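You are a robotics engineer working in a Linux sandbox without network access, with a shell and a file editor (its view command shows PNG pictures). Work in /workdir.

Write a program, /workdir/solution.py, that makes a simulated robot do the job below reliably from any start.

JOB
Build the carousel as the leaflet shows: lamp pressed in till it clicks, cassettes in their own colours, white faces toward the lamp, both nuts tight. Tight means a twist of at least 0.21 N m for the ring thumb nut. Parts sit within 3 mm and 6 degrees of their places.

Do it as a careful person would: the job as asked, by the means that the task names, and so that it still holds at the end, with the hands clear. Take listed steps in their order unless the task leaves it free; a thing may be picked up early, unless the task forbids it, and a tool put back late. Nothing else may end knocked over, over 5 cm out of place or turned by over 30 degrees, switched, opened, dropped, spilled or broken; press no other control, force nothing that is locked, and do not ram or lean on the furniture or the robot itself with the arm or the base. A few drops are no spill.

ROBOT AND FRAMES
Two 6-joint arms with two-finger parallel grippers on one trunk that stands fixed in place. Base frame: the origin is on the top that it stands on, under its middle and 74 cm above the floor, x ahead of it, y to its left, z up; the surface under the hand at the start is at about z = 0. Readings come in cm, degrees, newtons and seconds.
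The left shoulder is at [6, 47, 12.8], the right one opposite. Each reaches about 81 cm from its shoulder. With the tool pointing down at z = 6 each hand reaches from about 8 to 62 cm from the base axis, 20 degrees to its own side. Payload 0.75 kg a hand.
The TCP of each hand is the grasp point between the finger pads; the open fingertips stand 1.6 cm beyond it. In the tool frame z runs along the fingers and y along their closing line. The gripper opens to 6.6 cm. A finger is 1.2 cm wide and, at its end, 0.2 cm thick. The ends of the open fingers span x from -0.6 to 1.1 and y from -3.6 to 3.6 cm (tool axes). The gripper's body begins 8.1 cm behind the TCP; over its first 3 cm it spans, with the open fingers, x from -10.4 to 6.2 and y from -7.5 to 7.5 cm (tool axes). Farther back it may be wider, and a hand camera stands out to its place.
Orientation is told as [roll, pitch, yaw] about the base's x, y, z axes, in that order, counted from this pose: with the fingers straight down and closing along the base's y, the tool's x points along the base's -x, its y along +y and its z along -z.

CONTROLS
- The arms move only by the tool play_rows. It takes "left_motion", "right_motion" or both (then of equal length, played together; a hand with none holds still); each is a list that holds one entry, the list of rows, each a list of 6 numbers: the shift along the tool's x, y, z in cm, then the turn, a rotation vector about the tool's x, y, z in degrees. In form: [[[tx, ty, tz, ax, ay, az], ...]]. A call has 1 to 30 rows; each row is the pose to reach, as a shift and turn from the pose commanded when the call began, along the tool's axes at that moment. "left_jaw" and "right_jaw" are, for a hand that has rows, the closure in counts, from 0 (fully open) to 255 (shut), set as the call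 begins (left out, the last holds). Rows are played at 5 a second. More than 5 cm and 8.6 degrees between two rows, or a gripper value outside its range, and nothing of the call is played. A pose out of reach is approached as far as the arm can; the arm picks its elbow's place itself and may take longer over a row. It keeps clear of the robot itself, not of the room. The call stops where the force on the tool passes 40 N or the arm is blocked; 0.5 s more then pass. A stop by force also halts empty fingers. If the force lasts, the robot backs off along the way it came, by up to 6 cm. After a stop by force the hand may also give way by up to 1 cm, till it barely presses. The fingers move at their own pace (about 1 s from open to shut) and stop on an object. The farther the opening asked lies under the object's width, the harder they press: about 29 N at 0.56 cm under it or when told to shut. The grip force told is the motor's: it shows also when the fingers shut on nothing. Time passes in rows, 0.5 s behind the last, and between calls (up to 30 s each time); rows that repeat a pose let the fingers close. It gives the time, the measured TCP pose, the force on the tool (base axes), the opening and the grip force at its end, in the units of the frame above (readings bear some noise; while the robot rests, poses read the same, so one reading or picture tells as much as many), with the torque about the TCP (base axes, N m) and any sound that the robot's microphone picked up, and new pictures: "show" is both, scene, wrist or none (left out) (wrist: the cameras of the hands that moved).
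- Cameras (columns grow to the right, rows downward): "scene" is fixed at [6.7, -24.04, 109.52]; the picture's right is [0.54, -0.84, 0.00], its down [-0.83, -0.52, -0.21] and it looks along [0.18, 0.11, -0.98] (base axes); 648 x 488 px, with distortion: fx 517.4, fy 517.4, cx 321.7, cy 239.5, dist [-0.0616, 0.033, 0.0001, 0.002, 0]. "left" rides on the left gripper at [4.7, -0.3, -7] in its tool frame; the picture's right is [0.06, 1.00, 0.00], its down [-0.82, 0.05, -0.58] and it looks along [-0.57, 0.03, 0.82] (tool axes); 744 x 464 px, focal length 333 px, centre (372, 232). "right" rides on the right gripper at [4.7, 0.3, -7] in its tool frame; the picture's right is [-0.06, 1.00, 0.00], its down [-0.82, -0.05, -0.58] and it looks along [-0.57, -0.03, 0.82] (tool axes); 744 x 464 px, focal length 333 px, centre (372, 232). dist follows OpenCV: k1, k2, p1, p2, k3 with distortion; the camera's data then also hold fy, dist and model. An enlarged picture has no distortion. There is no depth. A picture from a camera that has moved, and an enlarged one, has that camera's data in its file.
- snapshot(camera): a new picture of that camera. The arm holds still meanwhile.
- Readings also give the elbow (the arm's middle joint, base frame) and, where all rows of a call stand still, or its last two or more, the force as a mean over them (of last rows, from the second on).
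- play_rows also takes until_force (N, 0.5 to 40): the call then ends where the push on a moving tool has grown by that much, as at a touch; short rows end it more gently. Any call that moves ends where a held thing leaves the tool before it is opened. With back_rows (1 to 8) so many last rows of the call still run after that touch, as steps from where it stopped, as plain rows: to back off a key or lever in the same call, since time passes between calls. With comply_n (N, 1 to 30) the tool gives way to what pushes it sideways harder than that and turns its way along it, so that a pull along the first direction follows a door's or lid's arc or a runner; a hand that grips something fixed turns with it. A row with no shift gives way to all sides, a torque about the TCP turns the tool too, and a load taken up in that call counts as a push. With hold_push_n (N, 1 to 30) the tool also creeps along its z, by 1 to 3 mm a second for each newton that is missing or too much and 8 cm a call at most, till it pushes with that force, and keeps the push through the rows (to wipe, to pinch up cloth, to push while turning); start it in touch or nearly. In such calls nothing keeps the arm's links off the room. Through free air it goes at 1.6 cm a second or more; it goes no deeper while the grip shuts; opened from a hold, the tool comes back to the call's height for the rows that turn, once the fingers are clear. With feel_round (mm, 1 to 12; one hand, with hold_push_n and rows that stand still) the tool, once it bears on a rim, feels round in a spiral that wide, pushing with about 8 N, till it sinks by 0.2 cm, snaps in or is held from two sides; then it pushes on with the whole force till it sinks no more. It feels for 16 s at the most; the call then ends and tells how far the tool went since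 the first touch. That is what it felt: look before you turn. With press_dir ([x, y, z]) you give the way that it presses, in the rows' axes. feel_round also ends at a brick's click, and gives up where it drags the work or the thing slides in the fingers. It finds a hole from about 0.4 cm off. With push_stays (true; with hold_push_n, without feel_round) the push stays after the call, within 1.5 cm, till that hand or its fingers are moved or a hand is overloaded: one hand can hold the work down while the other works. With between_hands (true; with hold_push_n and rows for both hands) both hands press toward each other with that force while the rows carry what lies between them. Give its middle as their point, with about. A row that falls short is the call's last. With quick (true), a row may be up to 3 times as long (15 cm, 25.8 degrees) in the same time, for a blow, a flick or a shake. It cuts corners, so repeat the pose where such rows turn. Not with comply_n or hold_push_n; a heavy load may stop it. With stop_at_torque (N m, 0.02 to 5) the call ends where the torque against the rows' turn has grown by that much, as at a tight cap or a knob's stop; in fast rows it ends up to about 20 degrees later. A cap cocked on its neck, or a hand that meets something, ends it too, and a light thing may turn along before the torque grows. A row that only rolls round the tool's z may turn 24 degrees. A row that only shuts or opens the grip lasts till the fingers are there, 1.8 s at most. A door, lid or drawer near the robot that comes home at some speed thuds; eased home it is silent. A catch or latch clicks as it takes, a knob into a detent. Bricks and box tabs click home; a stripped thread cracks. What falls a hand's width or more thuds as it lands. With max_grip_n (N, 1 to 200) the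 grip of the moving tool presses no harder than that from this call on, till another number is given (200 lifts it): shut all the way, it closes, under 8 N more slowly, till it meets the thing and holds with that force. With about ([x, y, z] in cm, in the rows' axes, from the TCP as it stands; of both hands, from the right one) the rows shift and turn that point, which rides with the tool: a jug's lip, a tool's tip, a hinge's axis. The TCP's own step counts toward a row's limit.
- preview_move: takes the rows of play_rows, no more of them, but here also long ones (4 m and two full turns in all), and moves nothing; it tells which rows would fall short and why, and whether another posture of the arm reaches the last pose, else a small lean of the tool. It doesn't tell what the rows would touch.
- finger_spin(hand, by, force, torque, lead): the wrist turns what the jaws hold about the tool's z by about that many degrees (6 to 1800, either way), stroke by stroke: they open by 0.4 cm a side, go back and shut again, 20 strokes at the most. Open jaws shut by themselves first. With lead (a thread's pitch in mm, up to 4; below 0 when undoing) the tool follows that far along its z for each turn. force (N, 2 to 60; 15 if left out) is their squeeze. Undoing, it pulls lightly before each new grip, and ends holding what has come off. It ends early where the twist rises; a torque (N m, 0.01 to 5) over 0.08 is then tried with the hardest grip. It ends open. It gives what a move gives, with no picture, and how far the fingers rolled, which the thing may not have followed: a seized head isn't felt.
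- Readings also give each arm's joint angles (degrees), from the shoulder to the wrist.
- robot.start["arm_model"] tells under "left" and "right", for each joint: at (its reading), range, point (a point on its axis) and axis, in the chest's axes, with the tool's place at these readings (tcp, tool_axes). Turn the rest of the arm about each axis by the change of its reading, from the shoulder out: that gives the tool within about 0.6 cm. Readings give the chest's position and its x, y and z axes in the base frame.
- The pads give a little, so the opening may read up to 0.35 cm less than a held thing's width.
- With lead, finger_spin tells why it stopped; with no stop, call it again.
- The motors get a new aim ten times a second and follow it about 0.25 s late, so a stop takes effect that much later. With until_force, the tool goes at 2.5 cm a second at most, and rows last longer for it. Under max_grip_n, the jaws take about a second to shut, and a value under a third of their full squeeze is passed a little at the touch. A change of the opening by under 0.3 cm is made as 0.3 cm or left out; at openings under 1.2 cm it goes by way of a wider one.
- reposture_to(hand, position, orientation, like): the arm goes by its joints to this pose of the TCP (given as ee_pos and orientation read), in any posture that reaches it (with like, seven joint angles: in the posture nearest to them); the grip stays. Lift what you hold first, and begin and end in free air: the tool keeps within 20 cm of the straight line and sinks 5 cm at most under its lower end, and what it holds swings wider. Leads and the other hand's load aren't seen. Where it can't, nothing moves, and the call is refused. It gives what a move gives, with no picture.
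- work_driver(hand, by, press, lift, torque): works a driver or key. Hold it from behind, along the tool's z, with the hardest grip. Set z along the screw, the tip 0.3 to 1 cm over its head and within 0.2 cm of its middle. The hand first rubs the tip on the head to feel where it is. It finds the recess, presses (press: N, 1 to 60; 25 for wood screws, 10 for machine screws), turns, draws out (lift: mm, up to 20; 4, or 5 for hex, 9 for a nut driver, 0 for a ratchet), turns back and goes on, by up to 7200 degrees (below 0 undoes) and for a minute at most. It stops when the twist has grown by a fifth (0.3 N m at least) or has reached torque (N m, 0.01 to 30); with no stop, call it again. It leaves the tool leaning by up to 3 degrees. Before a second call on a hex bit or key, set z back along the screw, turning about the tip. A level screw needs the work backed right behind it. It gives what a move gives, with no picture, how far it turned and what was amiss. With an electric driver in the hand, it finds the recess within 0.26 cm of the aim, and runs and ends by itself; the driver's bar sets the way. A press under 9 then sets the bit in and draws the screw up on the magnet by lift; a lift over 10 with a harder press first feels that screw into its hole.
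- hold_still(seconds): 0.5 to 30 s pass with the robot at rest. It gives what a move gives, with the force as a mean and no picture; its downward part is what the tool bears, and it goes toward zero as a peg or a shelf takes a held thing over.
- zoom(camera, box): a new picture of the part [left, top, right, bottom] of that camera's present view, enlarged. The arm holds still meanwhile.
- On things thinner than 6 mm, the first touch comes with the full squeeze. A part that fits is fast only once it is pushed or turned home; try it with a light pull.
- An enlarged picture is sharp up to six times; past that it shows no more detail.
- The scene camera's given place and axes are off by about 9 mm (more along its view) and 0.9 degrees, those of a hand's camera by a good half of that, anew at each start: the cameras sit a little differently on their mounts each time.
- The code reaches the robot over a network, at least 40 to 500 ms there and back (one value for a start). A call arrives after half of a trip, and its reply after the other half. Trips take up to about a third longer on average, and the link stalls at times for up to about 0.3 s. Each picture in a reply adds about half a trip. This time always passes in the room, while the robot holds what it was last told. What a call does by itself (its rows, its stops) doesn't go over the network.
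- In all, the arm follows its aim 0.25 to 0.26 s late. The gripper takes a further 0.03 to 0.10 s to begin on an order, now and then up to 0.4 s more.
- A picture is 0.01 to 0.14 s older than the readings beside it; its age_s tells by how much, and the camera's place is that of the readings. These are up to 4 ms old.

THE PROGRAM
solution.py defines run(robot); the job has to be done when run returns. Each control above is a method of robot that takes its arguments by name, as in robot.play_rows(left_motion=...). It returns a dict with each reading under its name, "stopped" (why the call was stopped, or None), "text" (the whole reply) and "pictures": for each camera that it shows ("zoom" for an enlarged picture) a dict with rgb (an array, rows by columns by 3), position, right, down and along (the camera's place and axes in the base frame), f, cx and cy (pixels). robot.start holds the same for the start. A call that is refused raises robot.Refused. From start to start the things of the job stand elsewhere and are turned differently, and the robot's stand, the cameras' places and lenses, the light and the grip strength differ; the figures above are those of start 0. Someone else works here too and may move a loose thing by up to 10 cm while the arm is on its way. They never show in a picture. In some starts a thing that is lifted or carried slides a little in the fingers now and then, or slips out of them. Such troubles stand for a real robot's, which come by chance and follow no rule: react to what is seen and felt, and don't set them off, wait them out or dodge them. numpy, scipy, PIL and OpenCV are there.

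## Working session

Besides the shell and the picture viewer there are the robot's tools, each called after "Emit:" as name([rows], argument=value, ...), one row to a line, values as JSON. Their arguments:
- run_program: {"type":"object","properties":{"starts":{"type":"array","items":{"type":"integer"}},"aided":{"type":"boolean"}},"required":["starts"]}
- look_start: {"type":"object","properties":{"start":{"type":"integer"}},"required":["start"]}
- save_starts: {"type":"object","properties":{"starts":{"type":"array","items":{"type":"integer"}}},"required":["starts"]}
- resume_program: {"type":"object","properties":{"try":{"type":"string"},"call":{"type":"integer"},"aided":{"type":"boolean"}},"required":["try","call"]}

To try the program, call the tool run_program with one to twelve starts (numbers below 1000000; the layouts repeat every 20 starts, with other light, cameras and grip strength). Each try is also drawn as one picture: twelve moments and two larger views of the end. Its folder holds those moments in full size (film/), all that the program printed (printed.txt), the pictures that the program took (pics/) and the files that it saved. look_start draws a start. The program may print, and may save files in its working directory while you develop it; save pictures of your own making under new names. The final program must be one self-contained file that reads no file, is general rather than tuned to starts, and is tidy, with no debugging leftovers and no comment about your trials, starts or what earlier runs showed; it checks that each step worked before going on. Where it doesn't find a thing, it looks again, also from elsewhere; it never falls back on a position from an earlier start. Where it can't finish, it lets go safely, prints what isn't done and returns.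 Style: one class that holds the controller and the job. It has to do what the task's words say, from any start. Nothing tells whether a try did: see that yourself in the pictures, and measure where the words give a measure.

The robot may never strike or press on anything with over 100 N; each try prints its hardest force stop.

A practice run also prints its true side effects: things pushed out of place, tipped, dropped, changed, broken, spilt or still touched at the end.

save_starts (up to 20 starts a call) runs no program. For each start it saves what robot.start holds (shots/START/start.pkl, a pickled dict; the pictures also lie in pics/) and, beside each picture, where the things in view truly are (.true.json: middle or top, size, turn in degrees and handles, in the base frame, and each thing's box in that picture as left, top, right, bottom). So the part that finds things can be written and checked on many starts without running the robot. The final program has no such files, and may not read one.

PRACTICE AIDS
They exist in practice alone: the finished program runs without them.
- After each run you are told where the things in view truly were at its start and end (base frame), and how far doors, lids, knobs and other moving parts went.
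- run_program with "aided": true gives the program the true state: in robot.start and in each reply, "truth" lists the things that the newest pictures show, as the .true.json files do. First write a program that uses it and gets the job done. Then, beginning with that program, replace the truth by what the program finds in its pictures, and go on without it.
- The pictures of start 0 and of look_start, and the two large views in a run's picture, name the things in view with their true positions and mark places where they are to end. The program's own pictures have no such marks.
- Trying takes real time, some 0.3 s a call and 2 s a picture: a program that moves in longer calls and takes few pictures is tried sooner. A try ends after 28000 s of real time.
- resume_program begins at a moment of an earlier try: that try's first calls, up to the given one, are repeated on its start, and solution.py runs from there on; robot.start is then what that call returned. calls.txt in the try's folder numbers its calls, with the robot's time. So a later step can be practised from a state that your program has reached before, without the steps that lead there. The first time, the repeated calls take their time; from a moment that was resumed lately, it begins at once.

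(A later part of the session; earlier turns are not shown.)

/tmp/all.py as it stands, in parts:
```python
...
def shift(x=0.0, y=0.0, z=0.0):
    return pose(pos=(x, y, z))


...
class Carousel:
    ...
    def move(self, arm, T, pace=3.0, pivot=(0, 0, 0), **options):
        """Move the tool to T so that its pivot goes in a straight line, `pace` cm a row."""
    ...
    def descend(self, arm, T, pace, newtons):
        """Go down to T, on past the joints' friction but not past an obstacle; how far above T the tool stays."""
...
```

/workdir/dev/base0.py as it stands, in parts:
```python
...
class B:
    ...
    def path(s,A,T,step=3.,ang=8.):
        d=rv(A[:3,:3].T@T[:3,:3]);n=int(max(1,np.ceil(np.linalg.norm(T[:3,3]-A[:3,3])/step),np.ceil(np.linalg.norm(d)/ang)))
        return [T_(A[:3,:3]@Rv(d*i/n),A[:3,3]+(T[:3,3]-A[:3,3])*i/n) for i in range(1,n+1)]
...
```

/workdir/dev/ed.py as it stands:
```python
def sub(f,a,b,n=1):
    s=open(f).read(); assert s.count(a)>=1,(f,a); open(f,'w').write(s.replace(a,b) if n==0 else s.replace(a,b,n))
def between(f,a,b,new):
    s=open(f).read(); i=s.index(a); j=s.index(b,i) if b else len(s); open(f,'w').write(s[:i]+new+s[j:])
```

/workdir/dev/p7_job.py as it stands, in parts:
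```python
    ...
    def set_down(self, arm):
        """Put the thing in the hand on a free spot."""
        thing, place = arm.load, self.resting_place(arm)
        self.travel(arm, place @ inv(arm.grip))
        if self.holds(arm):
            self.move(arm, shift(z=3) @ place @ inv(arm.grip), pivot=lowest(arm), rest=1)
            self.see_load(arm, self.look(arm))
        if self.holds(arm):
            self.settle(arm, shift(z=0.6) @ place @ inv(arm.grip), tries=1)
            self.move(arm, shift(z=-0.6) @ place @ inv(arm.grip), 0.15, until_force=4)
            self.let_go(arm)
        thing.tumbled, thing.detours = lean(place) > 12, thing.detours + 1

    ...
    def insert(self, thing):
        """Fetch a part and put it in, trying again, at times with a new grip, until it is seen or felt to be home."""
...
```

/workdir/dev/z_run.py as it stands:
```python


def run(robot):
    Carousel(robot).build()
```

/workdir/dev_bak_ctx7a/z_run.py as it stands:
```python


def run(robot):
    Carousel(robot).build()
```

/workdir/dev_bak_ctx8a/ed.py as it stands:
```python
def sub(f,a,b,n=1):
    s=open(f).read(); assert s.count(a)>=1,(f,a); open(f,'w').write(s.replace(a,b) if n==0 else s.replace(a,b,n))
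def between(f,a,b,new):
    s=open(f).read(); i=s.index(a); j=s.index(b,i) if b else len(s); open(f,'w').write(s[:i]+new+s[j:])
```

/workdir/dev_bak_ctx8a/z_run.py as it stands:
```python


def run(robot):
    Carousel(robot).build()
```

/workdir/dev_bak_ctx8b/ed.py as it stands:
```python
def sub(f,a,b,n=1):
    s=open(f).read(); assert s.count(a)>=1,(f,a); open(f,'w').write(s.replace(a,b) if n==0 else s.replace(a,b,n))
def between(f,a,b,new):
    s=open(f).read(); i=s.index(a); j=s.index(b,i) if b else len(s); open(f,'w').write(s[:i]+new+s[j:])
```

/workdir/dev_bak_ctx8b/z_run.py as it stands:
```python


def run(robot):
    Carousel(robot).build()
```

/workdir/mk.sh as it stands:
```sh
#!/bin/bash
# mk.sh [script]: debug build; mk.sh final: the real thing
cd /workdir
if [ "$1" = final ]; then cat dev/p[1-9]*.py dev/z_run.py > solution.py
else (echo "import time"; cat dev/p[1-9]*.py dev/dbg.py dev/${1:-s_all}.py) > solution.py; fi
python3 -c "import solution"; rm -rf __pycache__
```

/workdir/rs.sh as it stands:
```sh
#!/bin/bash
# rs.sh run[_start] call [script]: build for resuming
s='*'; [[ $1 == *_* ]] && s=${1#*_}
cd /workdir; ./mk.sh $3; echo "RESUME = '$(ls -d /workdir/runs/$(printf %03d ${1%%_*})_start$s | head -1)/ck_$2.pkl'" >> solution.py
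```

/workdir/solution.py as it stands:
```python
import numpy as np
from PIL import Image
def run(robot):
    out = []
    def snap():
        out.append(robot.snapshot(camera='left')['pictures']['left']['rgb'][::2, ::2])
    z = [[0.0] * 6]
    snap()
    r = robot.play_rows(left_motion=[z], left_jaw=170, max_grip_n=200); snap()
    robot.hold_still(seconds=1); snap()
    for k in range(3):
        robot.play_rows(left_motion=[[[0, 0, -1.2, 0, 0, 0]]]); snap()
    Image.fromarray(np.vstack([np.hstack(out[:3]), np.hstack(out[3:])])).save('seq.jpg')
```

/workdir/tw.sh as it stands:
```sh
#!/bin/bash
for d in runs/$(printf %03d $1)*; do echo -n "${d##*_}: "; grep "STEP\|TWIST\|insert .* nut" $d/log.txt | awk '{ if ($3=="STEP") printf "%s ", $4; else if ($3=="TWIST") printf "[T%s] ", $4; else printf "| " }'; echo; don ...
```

```bash
cd /workdir && python3 - <<'E'
import sys; sys.path.insert(0,'dev')
from ed import sub
sub('dev/p7_job.py', "self.move(arm, shift(z=-0.6) @ place @ inv(arm.grip), 0.15, until_force=4)", "self.descend(arm, shift(z=-0.3) @ place @ inv(arm.grip), 0.15, 5)")
E
cat > dev/s_one.py <<'E'
def script(job):
    job.insert([p for p in job.parts if p.seat is None][0])
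E
./rs.sh 51_67 296 s_one; tail -1 solution.py
```

```text
RESUME = '/workdir/runs/051_start67/ck_296.pkl'
```

Emit:
resume_program(try="runs/051_start67", call=296)

```text
start 67: the program ran to its end; ended at 555 s after 56 calls; force stops 0; side effects: none; picture: runs/053_start67/film.png
truly, at the start (base frame, cm): carousel base middle [22.3, -20.5, 7.2], turned -10.0 degrees; red strip cassette middle [36.8, -2.6, 5.5], turned 95.0 degrees; orange strip cassette middle [44.8, -51.0, 5.5], turned -90.0 degrees; yellow strip cassette middle [28.9, 16.4, 5.5], turned 173.0 degrees; green strip cassette middle [44.8, -39.0, 5.5], turned -90.0 degrees; teal strip cassette middle [44.8, -57.0, 5.5], turned -90.0 degrees; blue strip cassette middle [38.7, 15.9, 5.5], turned 141.0 degrees; purple strip cassette middle [44.8, -45.0, 5.5], turned -90.0 degrees; brown strip cassette middle [23.7, 16.4, 5.5], turned -85.0 degrees; filter sleeve middle [39.8, 6.6, 6.1], turned -163.0 degrees; carousel top ring middle [33.5, -44.8, 2.2], turned 87.0 degrees; arc lamp middle [43.5, 0.0, 5.7], turned -90.0 degrees; ring thumb nut middle [29.9, -2.5, 1.4], turned -172.0 degrees; ring thumb nut middle [22.8, 6.2, 1.4], turned -13.0 degrees; lamp tray middle [35.0, 6.0, 1.1], turned -90.0 degrees; light carousel leaflet middle [61.2, -18.6, 13.3], turned -90.0 degrees
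truly, at the end (base frame, cm): carousel base middle [22.3, -20.5, 7.2], turned -10.0 degrees; red strip cassette middle [36.8, -2.6, 5.5], turned 95.0 degrees; orange strip cassette middle [44.8, -51.0, 5.5], turned -90.0 degrees; yellow strip cassette middle [23.4, -28.0, 7.0], turned -172.0 degrees; green strip cassette middle [27.6, -25.9, 7.0], turned -136.0 degrees; teal strip cassette middle [29.2, -17.1, 7.0], turned -64.0 degrees; blue strip cassette middle [26.0, -13.8, 7.0], turned -28.0 degrees; purple strip cassette middle [21.2, -13.0, 7.0], turned 8.0 degrees; brown strip cassette middle [17.0, -15.1, 7.0], turned 44.0 degrees; filter sleeve middle [39.8, 6.6, 6.1], turned -163.0 degrees; carousel top ring middle [33.5, -44.8, 2.2], turned 87.0 degrees; arc lamp middle [22.3, -20.5, 7.2], turned -69.0 degrees; ring thumb nut middle [29.9, -2.5, 1.4], turned -172.0 degrees; ring thumb nut middle [22.8, 6.2, 1.4], turned -13.0 degrees; lamp tray middle [35.0, 6.0, 1.1], turned -90.0 degrees; ring tray middle [35.0, -48.0, 1.1], turned -90.0 degrees
```

```bash
cd /workdir && grep -v "grip " runs/053_start67/log.txt | cut -c1-140 | sed -n 5,26p; python3 dev/t_setdown.py 53
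```

```text
 301  476.5    fit take v1 yellow cassette 0.87 [ 0.04  0.01 -0.13  0.02  0.15  0.01]
 305  481.4    settle True [-0.    0.02  0.16 -0.2  -0.08  0.07]
 306  483.2 descend left 0.00 F [ 2.8  3.2 -2.6]
 309  487.0 take left yellow cassette True F [ 1.7  2.6 -2.2]
 309  487.0 resting_place [14.  -0.2  0. ] 0.00
 314  496.7    fit see_load v2 yellow cassette 0.87 [ 0.03 -0.01  0.06 -0.04 -0.25  0.08]
 314  496.7    load True [-0.13  0.02  8.9 ] [179.82  -0.05   0.37] 1.10
 317  500.5    settle True [ 0.04  0.07 -0.14  0.16 -0.16 -0.37]
 318  501.9    < play_rows stopped in row 2 (left hand): FORCE; 
 319  504.3    < play_rows stopped in row 7 (left hand): FORCE; 
 319  504.3 descend left 0.26 F [0.4 0.5 0.7]
 321  507.8 set_down left None F [ 0.4 -0.8 -0.2]
 325  516.9    fit inspect v3 yellow cassette 0.69 [-0.13 -0.   -0.09 -0.35 -0.61 -0.17]
 325  516.9    facing inspect v3 yellow cassette 0.69
 325  516.9 inspect yellow cassette right
 325  516.9 plan yellow cassette right True 0.21 grasp [0.  0.  9.2] tilt 0.00
 328  520.0    fit take v4 yellow cassette 0.80 [ 0.07 -0.08  0.09  0.06 -0.07 -1.17]
 332  525.0    settle True [-0.03  0.09  0.31  0.48  0.01 -0.  ]
 333  526.8 descend right 0.00 F [0.4 2.7 3.8]
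 336  530.6 take right yellow cassette True F [-0.2 -0.4 -6.5]
 339  536.9    fit see_load v5 yellow cassette 0.88 [ 0.01 -0.02 -0.01 -0.01 -0.03 -0.56]
 339  536.9    load True [-0.09 -0.02  9.02] [ -0.63 179.86   0.41] 1.10
-0.04 from 0.70 row 7 053_start67 321 yellow left
1 [-0.04 -0.04 -0.04 -0.04]
```

```bash
cd /workdir && ./mk.sh
```

```text
(no output)
```

Emit:
run_program(starts=[73,74,75,76,77,78,79])

```text
start 73: the program ran to its end; ended at 1055 s after 671 calls; force stops 0; side effects: none; picture: runs/054_start73/film.png
truly, at the start (base frame, cm): carousel base middle [30.2, -26.1, 7.2], turned -95.0 degrees; red strip cassette middle [34.9, 6.7, 5.5], turned -146.0 degrees; orange strip cassette middle [44.8, -56.0, 5.5], turned -90.0 degrees; yellow strip cassette middle [25.4, -8.8, 5.5], turned 16.0 degrees; green strip cassette middle [26.3, -43.6, 5.5], turned -138.0 degrees; teal strip cassette middle [44.8, -62.0, 5.5], turned -90.0 degrees; blue strip cassette middle [38.8, 11.2, 5.5], turned -4.0 degrees; purple strip cassette middle [44.8, -50.0, 5.5], turned -90.0 degrees; brown strip cassette middle [24.3, 11.4, 5.5], turned 173.0 degrees; filter sleeve middle [37.7, -2.2, 6.1], turned -159.0 degrees; carousel top ring middle [29.3, -61.0, 2.2], turned 89.0 degrees; arc lamp middle [43.5, -5.0, 5.7], turned -90.0 degrees; ring thumb nut middle [45.8, 11.3, 1.4], turned -82.0 degrees; ring thumb nut middle [23.6, -1.5, 1.4], turned -25.0 degrees; lamp tray middle [35.0, 1.0, 1.1], turned -90.0 degrees; teal test t-shirt middle [50.0, 30.6, 2.8], its own corners (two of the hem, then the upper outer ends) [[56.3, 28.8, 0.2], [53.4, 37.5, 0.2], [50.4, 40.2, 0.1], [54.4, 22.4, 0.1]], the middle of its top edge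 [40.0, 32.7, 0.2], 20% lying open
truly, at the end (base frame, cm): carousel base middle [30.2, -26.1, 7.2], turned -95.0 degrees; red strip cassette middle [26.3, -19.6, 7.0], turned 31.0 degrees; orange strip cassette middle [23.2, -23.1, 7.0], turned 67.0 degrees; yellow strip cassette middle [22.7, -27.9, 7.0], turned 103.0 degrees; green strip cassette middle [25.2, -31.8, 7.0], turned 139.0 degrees; teal strip cassette middle [34.1, -32.6, 7.0], turned -149.0 degrees; blue strip cassette middle [37.1, -29.1, 7.0], turned -113.0 degrees; purple strip cassette middle [37.5, -24.4, 7.0], turned -77.0 degrees; brown strip cassette middle [35.1, -20.4, 7.0], turned -41.0 degrees; filter sleeve middle [30.1, -26.1, 7.6], turned -160.0 degrees; carousel top ring middle [30.2, -26.1, 13.4], turned 85.0 degrees; arc lamp middle [30.2, -26.1, 7.2], turned -111.0 degrees; ring thumb nut middle [30.8, -18.5, 13.8], turned -141.0 degrees; ring thumb nut middle [29.5, -33.7, 13.8], turned -4.0 degrees; ring tray middle [35.0, -53.0, 1.1], turned -90.0 degrees; teal test t-shirt middle [50.0, 30.6, 2.8], its own corners (two of the hem, then the upper outer ends) [[56.3, 28.8, 0.2], [53.4, 37.5, 0.2], [50.4, 40.2, 0.1], [54.4, 22.4, 0.1]], the middle of its top edge [40.0, 32.7, 0.2], 20% lying open
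The carousel is built.

start 74: the program ran to its end; ended at 1237 s after 786 calls; force stops 0; side effects: none; picture: runs/054_start74/film.png
truly, at the start (base frame, cm): carousel base middle [39.1, -15.6, 7.2], turned -97.0 degrees; red strip cassette middle [39.0, 1.3, 5.5], turned 109.0 degrees; orange strip cassette middle [44.8, -46.0, 5.5], turned -90.0 degrees; yellow strip cassette middle [28.6, 21.7, 5.5], turned -136.0 degrees; green strip cassette middle [44.8, -34.0, 5.5], turned -90.0 degrees; teal strip cassette middle [44.8, -52.0, 5.5], turned -90.0 degrees; blue strip cassette middle [38.6, 22.0, 5.5], turned 168.0 degrees; purple strip cassette middle [47.7, -39.4, 5.5], turned -62.0 degrees; brown strip cassette middle [37.4, 14.6, 5.5], turned -104.0 degrees; filter sleeve middle [26.1, 6.5, 6.1], turned 70.0 degrees; carousel top ring middle [29.0, -40.7, 2.2], turned 21.0 degrees; arc lamp middle [44.4, 5.4, 5.7], turned -87.0 degrees; ring thumb nut middle [46.5, 21.9, 1.4], turned 83.0 degrees; ring thumb nut middle [37.4, 7.9, 1.4], turned 81.0 degrees; lamp tray middle [35.6, 11.0, 1.1], turned -87.0 degrees; light carousel leaflet middle [62.0, -16.0, 13.3], turned -90.0 degrees
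truly, at the end (base frame, cm): carousel base middle [39.1, -15.6, 7.2], turned -97.0 degrees; red strip cassette middle [35.5, -9.0, 7.0], turned 28.0 degrees; orange strip cassette middle [32.2, -12.4, 7.0], turned 65.0 degrees; yellow strip cassette middle [31.7, -17.0, 7.0], turned 101.0 degrees; green strip cassette middle [33.9, -21.2, 7.0], turned 137.0 degrees; teal strip cassette middle [42.6, -22.3, 7.0], turned -151.0 degrees; blue strip cassette middle [46.0, -18.9, 7.0], turned -116.0 degrees; purple strip cassette middle [46.5, -14.3, 7.0], turned -80.0 degrees; brown strip cassette middle [44.4, -10.2, 7.0], turned -44.0 degrees; filter sleeve middle [39.0, -15.7, 7.6], turned 48.0 degrees; carousel top ring middle [39.1, -15.6, 13.4], turned 83.0 degrees; arc lamp middle [39.1, -15.6, 7.2], turned -96.0 degrees; ring thumb nut middle [40.1, -8.1, 13.8], turned -88.0 degrees; ring thumb nut middle [38.1, -23.2, 13.8], turned -27.0 degrees; ring tray middle [35.0, -43.0, 1.1], turned -90.0 degrees; teal test t-shirt middle [50.0, 40.6, 2.8], its own corners (two of the hem, then the upper outer ends) [[56.3, 38.8, 0.2], [53.4, 47.5, 0.2], [50.4, 50.2, 0.1], [54.4, 32.4, 0.1]], the middle of its top edge [40.0, 42.7, 0.2], 20% lying open
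The carousel is built.

start 75: the program ran to its end; ended at 1022 s after 642 calls; force stops 0; side effects: none; picture: runs/054_start75/film.png
truly, at the start (base frame, cm): carousel base middle [30.1, -21.1, 7.2], turned -91.0 degrees; red strip cassette middle [23.5, -5.0, 5.5], turned -141.0 degrees; orange strip cassette middle [47.9, -57.4, 5.5], turned 103.0 degrees; yellow strip cassette middle [38.1, -4.2, 5.5], turned -63.0 degrees; green strip cassette middle [47.8, -43.0, 5.5], turned 72.0 degrees; teal strip cassette middle [44.8, -57.0, 5.5], turned -90.0 degrees; blue strip cassette middle [30.0, -5.6, 5.5], turned -2.0 degrees; purple strip cassette middle [48.1, -48.9, 5.5], turned 100.0 degrees; brown strip cassette middle [21.8, 5.9, 5.5], turned -98.0 degrees; filter sleeve middle [40.8, 16.3, 6.1], turned 108.0 degrees; carousel top ring middle [30.4, -45.8, 2.4], turned 168.0 degrees; arc lamp middle [43.5, 0.0, 5.7], turned -90.0 degrees; ring thumb nut middle [36.7, 2.0, 1.4], turned 77.0 degrees; ring thumb nut middle [28.9, 10.8, 1.4], turned 19.0 degrees; lamp tray middle [35.0, 6.0, 1.1], turned -90.0 degrees; light carousel leaflet middle [62.1, -15.2, 13.3], turned -87.0 degrees
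truly, at the end (base frame, cm): carousel base middle [30.1, -21.2, 7.2], turned -91.0 degrees; red strip cassette middle [25.8, -14.9, 7.0], turned 35.0 degrees; orange strip cassette middle [23.0, -18.8, 7.0], turned 71.0 degrees; yellow strip cassette middle [22.9, -23.4, 7.0], turned 107.0 degrees; green strip cassette middle [25.6, -27.3, 7.0], turned 143.0 degrees; teal strip cassette middle [34.4, -27.4, 7.0], turned -145.0 degrees; blue strip cassette middle [37.4, -23.6, 7.0], turned -109.0 degrees; purple strip cassette middle [37.4, -18.9, 7.0], turned -73.0 degrees; brown strip cassette middle [34.7, -15.1, 7.0], turned -37.0 degrees; filter sleeve middle [30.0, -21.1, 7.6], turned 55.0 degrees; carousel top ring middle [30.1, -21.2, 13.4], turned 89.0 degrees; arc lamp middle [30.1, -21.2, 7.2], turned -91.0 degrees; ring thumb nut middle [30.0, -28.8, 13.8], turned -23.0 degrees; ring thumb nut middle [30.2, -13.6, 13.8], turned -109.0 degrees; ring tray middle [35.0, -48.0, 1.1], turned -90.0 degrees; teal test t-shirt middle [50.0, 35.6, 2.8], its own corners (two of the hem, then the upper outer ends) [[56.3, 33.8, 0.2], [53.4, 42.5, 0.2], [50.4, 45.2, 0.1], [54.4, 27.4, 0.1]], the middle of its top edge [40.0, 37.7, 0.2], 20% lying open
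The carousel is built.

start 76: the program ran to its end; ended at 999 s after 681 calls; force stops 0; side effects: none; picture: runs/054_start76/film.png
truly, at the start (base frame, cm): carousel base middle [26.5, -20.3, 7.2], turned 96.0 degrees; red strip cassette middle [28.9, -4.7, 5.5], turned 119.0 degrees; orange strip cassette middle [44.8, -51.0, 5.5], turned -90.0 degrees; yellow strip cassette middle [23.6, -4.2, 5.5], turned -32.0 degrees; green strip cassette middle [44.8, -39.0, 5.5], turned -90.0 degrees; teal strip cassette middle [48.2, -58.6, 5.5], turned -96.0 degrees; blue strip cassette middle [37.2, -1.4, 5.5], turned -154.0 degrees; purple strip cassette middle [44.8, -45.0, 5.5], turned -90.0 degrees; brown strip cassette middle [37.7, 8.9, 5.5], turned 89.0 degrees; filter sleeve middle [45.6, 15.2, 6.1], turned 149.0 degrees; carousel top ring middle [28.7, -56.4, 2.5], turned 32.0 degrees; arc lamp middle [43.5, 0.0, 5.7], turned -90.0 degrees; ring thumb nut middle [28.5, 14.1, 1.4], turned 86.0 degrees; ring thumb nut middle [22.8, 4.5, 1.4], turned -52.0 degrees; lamp tray middle [35.0, 6.0, 1.1], turned -90.0 degrees; light carousel leaflet middle [63.0, -19.3, 13.3], turned -89.0 degrees
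truly, at the end (base frame, cm): carousel base middle [26.5, -20.3, 7.2], turned 96.0 degrees; red strip cassette middle [31.6, -26.0, 7.0], turned -138.0 degrees; orange strip cassette middle [33.9, -21.9, 7.0], turned -102.0 degrees; yellow strip cassette middle [33.5, -17.3, 7.0], turned -66.0 degrees; green strip cassette middle [30.4, -13.7, 7.0], turned -30.0 degrees; teal strip cassette middle [21.5, -14.6, 7.0], turned 41.0 degrees; blue strip cassette middle [19.0, -18.7, 7.0], turned 78.0 degrees; purple strip cassette middle [19.6, -23.3, 7.0], turned 114.0 degrees; brown strip cassette middle [22.7, -26.8, 7.0], turned 150.0 degrees; filter sleeve middle [26.5, -20.3, 7.6], turned 96.0 degrees; carousel top ring middle [26.6, -20.2, 13.4], turned 96.0 degrees; arc lamp middle [26.5, -20.3, 7.2], turned -84.0 degrees; ring thumb nut middle [27.3, -27.9, 13.8], turned -13.0 degrees; ring thumb nut middle [25.8, -12.7, 13.8], turned -11.0 degrees; ring tray middle [34.9, -48.0, 1.1], turned -90.0 degrees; teal test t-shirt middle [50.0, 35.6, 2.8], its own corners (two of the hem, then the upper outer ends) [[56.3, 33.8, 0.2], [53.4, 42.5, 0.2], [50.4, 45.2, 0.1], [54.4, 27.4, 0.1]], the middle of its top edge [40.0, 37.7, 0.2], 20% lying open
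The carousel is built.

start 77: the program ran to its end; ended at 1284 s after 715 calls; force stops 0; side effects: none; picture: runs/054_start77/film.png
truly, at the start (base frame, cm): carousel base middle [22.2, -17.8, 7.2], turned 93.0 degrees; red strip cassette middle [32.5, 2.0, 5.5], turned -90.0 degrees; orange strip cassette middle [46.5, -47.5, 5.5], turned 95.0 degrees; yellow strip cassette middle [37.7, 0.4, 5.5], turned 138.0 degrees; green strip cassette middle [44.8, -34.0, 5.5], turned -90.0 degrees; teal strip cassette middle [44.8, -52.0, 5.5], turned -90.0 degrees; blue strip cassette middle [28.8, 0.4, 5.5], turned -26.0 degrees; purple strip cassette middle [44.8, -40.0, 5.5], turned -90.0 degrees; brown strip cassette middle [38.2, 10.6, 5.5], turned -166.0 degrees; filter sleeve middle [39.2, 18.8, 6.1], turned -32.0 degrees; carousel top ring middle [30.5, -43.0, 2.5], turned -90.0 degrees; arc lamp middle [43.5, 5.0, 5.7], turned -90.0 degrees; ring thumb nut middle [18.0, 23.6, 0.9], turned 65.0 degrees; ring thumb nut middle [22.3, 16.3, 1.4], turned -25.0 degrees; lamp tray middle [35.0, 11.0, 1.1], turned -90.0 degrees; teal test t-shirt middle [50.0, 40.6, 2.8], its own corners (two of the hem, then the upper outer ends) [[56.3, 38.8, 0.2], [53.4, 47.5, 0.2], [50.4, 50.2, 0.1], [54.4, 32.4, 0.1]], the middle of its top edge [40.0, 42.7, 0.2], 20% lying open
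truly, at the end (base frame, cm): carousel base middle [22.2, -17.8, 7.2], turned 93.0 degrees; red strip cassette middle [26.9, -23.7, 7.0], turned -141.0 degrees; orange strip cassette middle [29.5, -19.7, 7.0], turned -105.0 degrees; yellow strip cassette middle [29.2, -15.1, 7.0], turned -69.0 degrees; green strip cassette middle [26.3, -11.5, 7.0], turned -33.0 degrees; teal strip cassette middle [17.4, -12.0, 7.0], turned 39.0 degrees; blue strip cassette middle [14.8, -15.8, 7.0], turned 75.0 degrees; brown strip cassette middle [18.0, -24.2, 7.0], turned 147.0 degrees; filter sleeve middle [22.2, -17.9, 7.6], turned -80.0 degrees; carousel top ring middle [22.2, -17.8, 13.4], turned -87.0 degrees; arc lamp middle [22.2, -17.8, 7.2], turned -86.0 degrees; ring thumb nut middle [22.6, -25.4, 13.8], turned -2.0 degrees; ring thumb nut middle [21.8, -10.3, 13.8], turned 16.0 degrees; ring tray middle [35.0, -43.0, 1.1], turned -90.0 degrees; teal test t-shirt middle [50.0, 40.6, 2.8], its own corners (two of the hem, then the upper outer ends) [[56.3, 38.8, 0.2], [53.4, 47.5, 0.2], [50.4, 50.2, 0.1], [54.4, 32.4, 0.1]], the middle of its top edge [40.0, 42.7, 0.2], 20% lying open; black coupling middle [51.5, -42.3, 0.9], turned 148.0 degrees
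The carousel is built.

start 78: the program ran to its end; ended at 967 s after 652 calls; force stops 0; side effects: none; picture: runs/054_start78/film.png
truly, at the start (base frame, cm): carousel base middle [26.3, -27.7, 7.2], turned -1.0 degrees; red strip cassette middle [29.3, 7.6, 5.5], turned 59.0 degrees; orange strip cassette middle [44.8, -56.0, 5.5], turned -90.0 degrees; yellow strip cassette middle [20.3, 2.7, 5.0], turned -91.0 degrees; green strip cassette middle [44.8, -44.0, 5.5], turned -90.0 degrees; teal strip cassette middle [50.3, -43.0, 5.0], turned 87.0 degrees; blue strip cassette middle [30.2, 12.4, 5.5], turned -51.0 degrees; purple strip cassette middle [48.1, -51.6, 5.5], turned 99.0 degrees; brown strip cassette middle [36.4, -7.2, 5.5], turned 52.0 degrees; filter sleeve middle [38.0, 8.1, 6.1], turned -40.0 degrees; carousel top ring middle [30.7, -58.9, 2.3], turned 75.0 degrees; arc lamp middle [43.9, -4.5, 5.7], turned -92.0 degrees; ring thumb nut middle [26.2, 2.8, 1.4], turned -116.0 degrees; ring thumb nut middle [26.9, -5.7, 1.4], turned -58.0 degrees; lamp tray middle [35.6, 1.9, 1.1], turned -92.0 degrees; teal test t-shirt middle [50.0, 30.6, 2.8], its own corners (two of the hem, then the upper outer ends) [[56.3, 28.8, 0.2], [53.4, 37.5, 0.2], [50.4, 40.2, 0.1], [54.4, 22.4, 0.1]], the middle of its top edge [40.0, 32.7, 0.2], 20% lying open
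truly, at the end (base frame, cm): carousel base middle [26.3, -27.7, 7.2], turned -1.0 degrees; red strip cassette middle [20.1, -32.1, 7.0], turned 125.0 degrees; orange strip cassette middle [23.8, -34.9, 7.0], turned 161.0 degrees; yellow strip cassette middle [28.5, -34.9, 7.0], turned -163.0 degrees; green strip cassette middle [32.4, -32.2, 7.0], turned -127.0 degrees; teal strip cassette middle [32.6, -23.4, 7.0], turned -55.0 degrees; blue strip cassette middle [28.8, -20.5, 7.0], turned -19.0 degrees; purple strip cassette middle [24.1, -20.4, 7.0], turned 17.0 degrees; brown strip cassette middle [20.3, -23.2, 7.0], turned 53.0 degrees; filter sleeve middle [26.4, -27.7, 7.6], turned -101.0 degrees; carousel top ring middle [26.4, -27.6, 13.4], turned 179.0 degrees; arc lamp middle [26.3, -27.7, 7.2], turned -93.0 degrees; ring thumb nut middle [18.7, -27.5, 13.8], turned -134.0 degrees; ring thumb nut middle [33.9, -27.8, 13.8], turned -107.0 degrees; ring tray middle [34.8, -52.9, 1.1], turned -90.0 degrees; teal test t-shirt middle [50.0, 30.6, 2.8], its own corners (two of the hem, then the upper outer ends) [[56.3, 28.8, 0.2], [53.4, 37.5, 0.2], [50.4, 40.2, 0.1], [54.4, 22.4, 0.1]], the middle of its top edge [40.0, 32.7, 0.2], 20% lying open
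The carousel is built.

start 79: the program ran to its end; ended at 1106 s after 754 calls; force stops 0; side effects: none; picture: runs/054_start79/film.png
truly, at the start (base frame, cm): carousel base middle [29.3, -21.0, 7.2], turned 101.0 degrees; red strip cassette middle [38.1, -2.2, 5.5], turned -168.0 degrees; orange strip cassette middle [50.2, -63.0, 1.5], turned 36.0 degrees; yellow strip cassette middle [29.8, 15.8, 5.5], turned -11.0 degrees; green strip cassette middle [44.8, -39.0, 5.5], turned -90.0 degrees; teal strip cassette middle [48.0, -46.5, 5.5], turned -103.0 degrees; blue strip cassette middle [36.2, 2.3, 5.5], turned 121.0 degrees; purple strip cassette middle [44.8, -45.0, 5.5], turned -90.0 degrees; brown strip cassette middle [23.4, 16.0, 5.5], turned 175.0 degrees; filter sleeve middle [40.1, 14.1, 6.1], turned 57.0 degrees; carousel top ring middle [28.7, -51.1, 2.2], turned -14.0 degrees; arc lamp middle [43.5, 0.0, 5.7], turned -90.0 degrees; ring thumb nut middle [23.2, 10.0, 1.4], turned -169.0 degrees; ring thumb nut middle [26.8, 4.3, 1.4], turned -33.0 degrees; lamp tray middle [35.0, 6.0, 1.1], turned -90.0 degrees; light carousel leaflet middle [61.2, -18.8, 13.3], turned -91.0 degrees
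truly, at the end (base frame, cm): carousel base middle [29.2, -20.9, 7.2], turned 100.0 degrees; red strip cassette middle [34.7, -26.1, 7.0], turned -134.0 degrees; orange strip cassette middle [36.7, -21.9, 7.0], turned -98.0 degrees; yellow strip cassette middle [35.9, -17.2, 7.0], turned -62.0 degrees; green strip cassette middle [32.5, -14.1, 7.0], turned -26.0 degrees; teal strip cassette middle [23.7, -15.6, 7.0], turned 46.0 degrees; blue strip cassette middle [21.7, -19.8, 7.0], turned 82.0 degrees; purple strip cassette middle [22.5, -24.5, 7.0], turned 118.0 degrees; brown strip cassette middle [25.9, -27.7, 7.0], turned 154.0 degrees; filter sleeve middle [29.1, -20.8, 7.6], turned -8.0 degrees; carousel top ring middle [29.2, -20.9, 13.4], turned -80.0 degrees; arc lamp middle [29.2, -20.9, 7.2], turned -95.0 degrees; ring thumb nut middle [30.6, -28.3, 13.8], turned 45.0 degrees; ring thumb nut middle [27.9, -13.4, 13.8], turned -50.0 degrees; ring tray middle [35.0, -48.0, 1.1], turned -90.0 degrees; teal test t-shirt middle [50.0, 35.6, 2.8], its own corners (two of the hem, then the upper outer ends) [[56.3, 33.8, 0.2], [53.4, 42.5, 0.2], [50.4, 45.2, 0.1], [54.4, 27.4, 0.1]], the middle of its top edge [40.0, 37.7, 0.2], 20% lying open
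The carousel is built.
```

```bash
cd /workdir; ./tw.sh 54; python3 an.py 54 | cut -c1-130 | head -50;  python3 dev/t_setdown.py 54 | sed -n '1,5p;$p'
```

```text
start73: [T0.28] 0.22 0.40 | [T0.28] 0.25 0.42 | 
start74: [T0.28] 0.20 0.40 | [T0.28] 0.26 0.37 | 
start75: [T0.28] 0.20 0.39 | [T0.28] 0.09 0.36 0.41 | 
start76: [T0.28] 0.11 0.35 0.33 0.38 | [T0.28] 0.22 0.36 0.42 | 
start77: [T0.28] 0.08 0.36 0.40 | [T0.28] 0.18 0.36 0.42 | 
start78: [T0.28] 0.21 0.42 | [T0.28] 0.34 0.43 | 
start79: [T0.28] 0.22 0.37 | [T0.28] 0.13 0.34 0.39 | 
== 054_start73  671 1054.9 real 622.08 MB 337 4
   48 locate second nut False [45.62 11. 0.36] -4.19 0.08
   479 fit bring_over v95 first nut 0.34 [0.0 -0.0 0.0 -0.0 0.0 0.0]
   479 bring_over first nut False
   481 fit see_load v96 first nut 0.55 [0.0 -0.1 -0.0 -1.4 -0.5 8.8]
== 054_start74  786 1236.6 real 683.93 MB 339 6
   557 fit take v102 first nut 0.13 [-0.1 -0.1 0.1 -0.0 -0.0 1.1]
   557 take right first nut False
   560 fit inspect v103 first nut 0.00 [0.0 -0.1 0.0 0.0 0.0 2.1]
   560 fit inspect v103 first nut 0.00 [0.4 -0.3 -0.4 0.2 0.3 -1.5]
   560 inspect first nut False
   577 search first nut None
== 054_start75  642 1022.2 real 622.63 MB 323 1
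   248 fit see_load v58 yellow 0.86 [0.1 0.0 -0.5 1.2 0.0 -0.0]
== 054_start76  681 999.3 real 606.01 MB 327 6
   569 fit take v106 second nut 0.08 [-0.0 0.1 -0.1 -0.0 -0.0 -0.7]
   569 take right second nut False
   572 fit inspect v107 second nut 0.00 [0.1 0.0 -0.0 -0.0 -0.0 0.6]
   572 fit inspect v107 second nut 0.00 [0.1 -0.1 0.1 -0.5 0.1 -2.4]
   572 inspect second nut False
   590 search second nut None
== 054_start77  715 1283.8 real 729.18 MB 329 0
== 054_start78  652 967.3 real 581.66 MB 331 1
   471 fit see_base v91 base 0.44 [0.0 -0.0 0.1 -0.0 -0.1 -0.1]
== 054_start79  754 1106.0 real 688.14 MB 333 0
0.62 from 0.66 row 1 054_start79 376 orange right
0.57 from 0.67 row 1 054_start73 192 blue left
0.47 from 0.61 row 1 054_start79 107 brown left
0.43 from 0.42 row 1 054_start73 106 brown left
0.40 from 0.27 row 2 054_start79 652 second left
32 [-0.11 -0.05  0.05  0.42]
```

```bash
cd /workdir && python3 - <<'E'
import sys; sys.path.insert(0,'dev')
from ed import sub
sub('dev/p7_job.py', "self.descend(arm, shift(z=-0.3) @ place @ inv(arm.grip), 0.15, 5)", "self.descend(arm, shift(z=-0.2) @ place @ inv(arm.grip), 0.15, 10)")
E
./mk.sh
```

```text
(no output)
```

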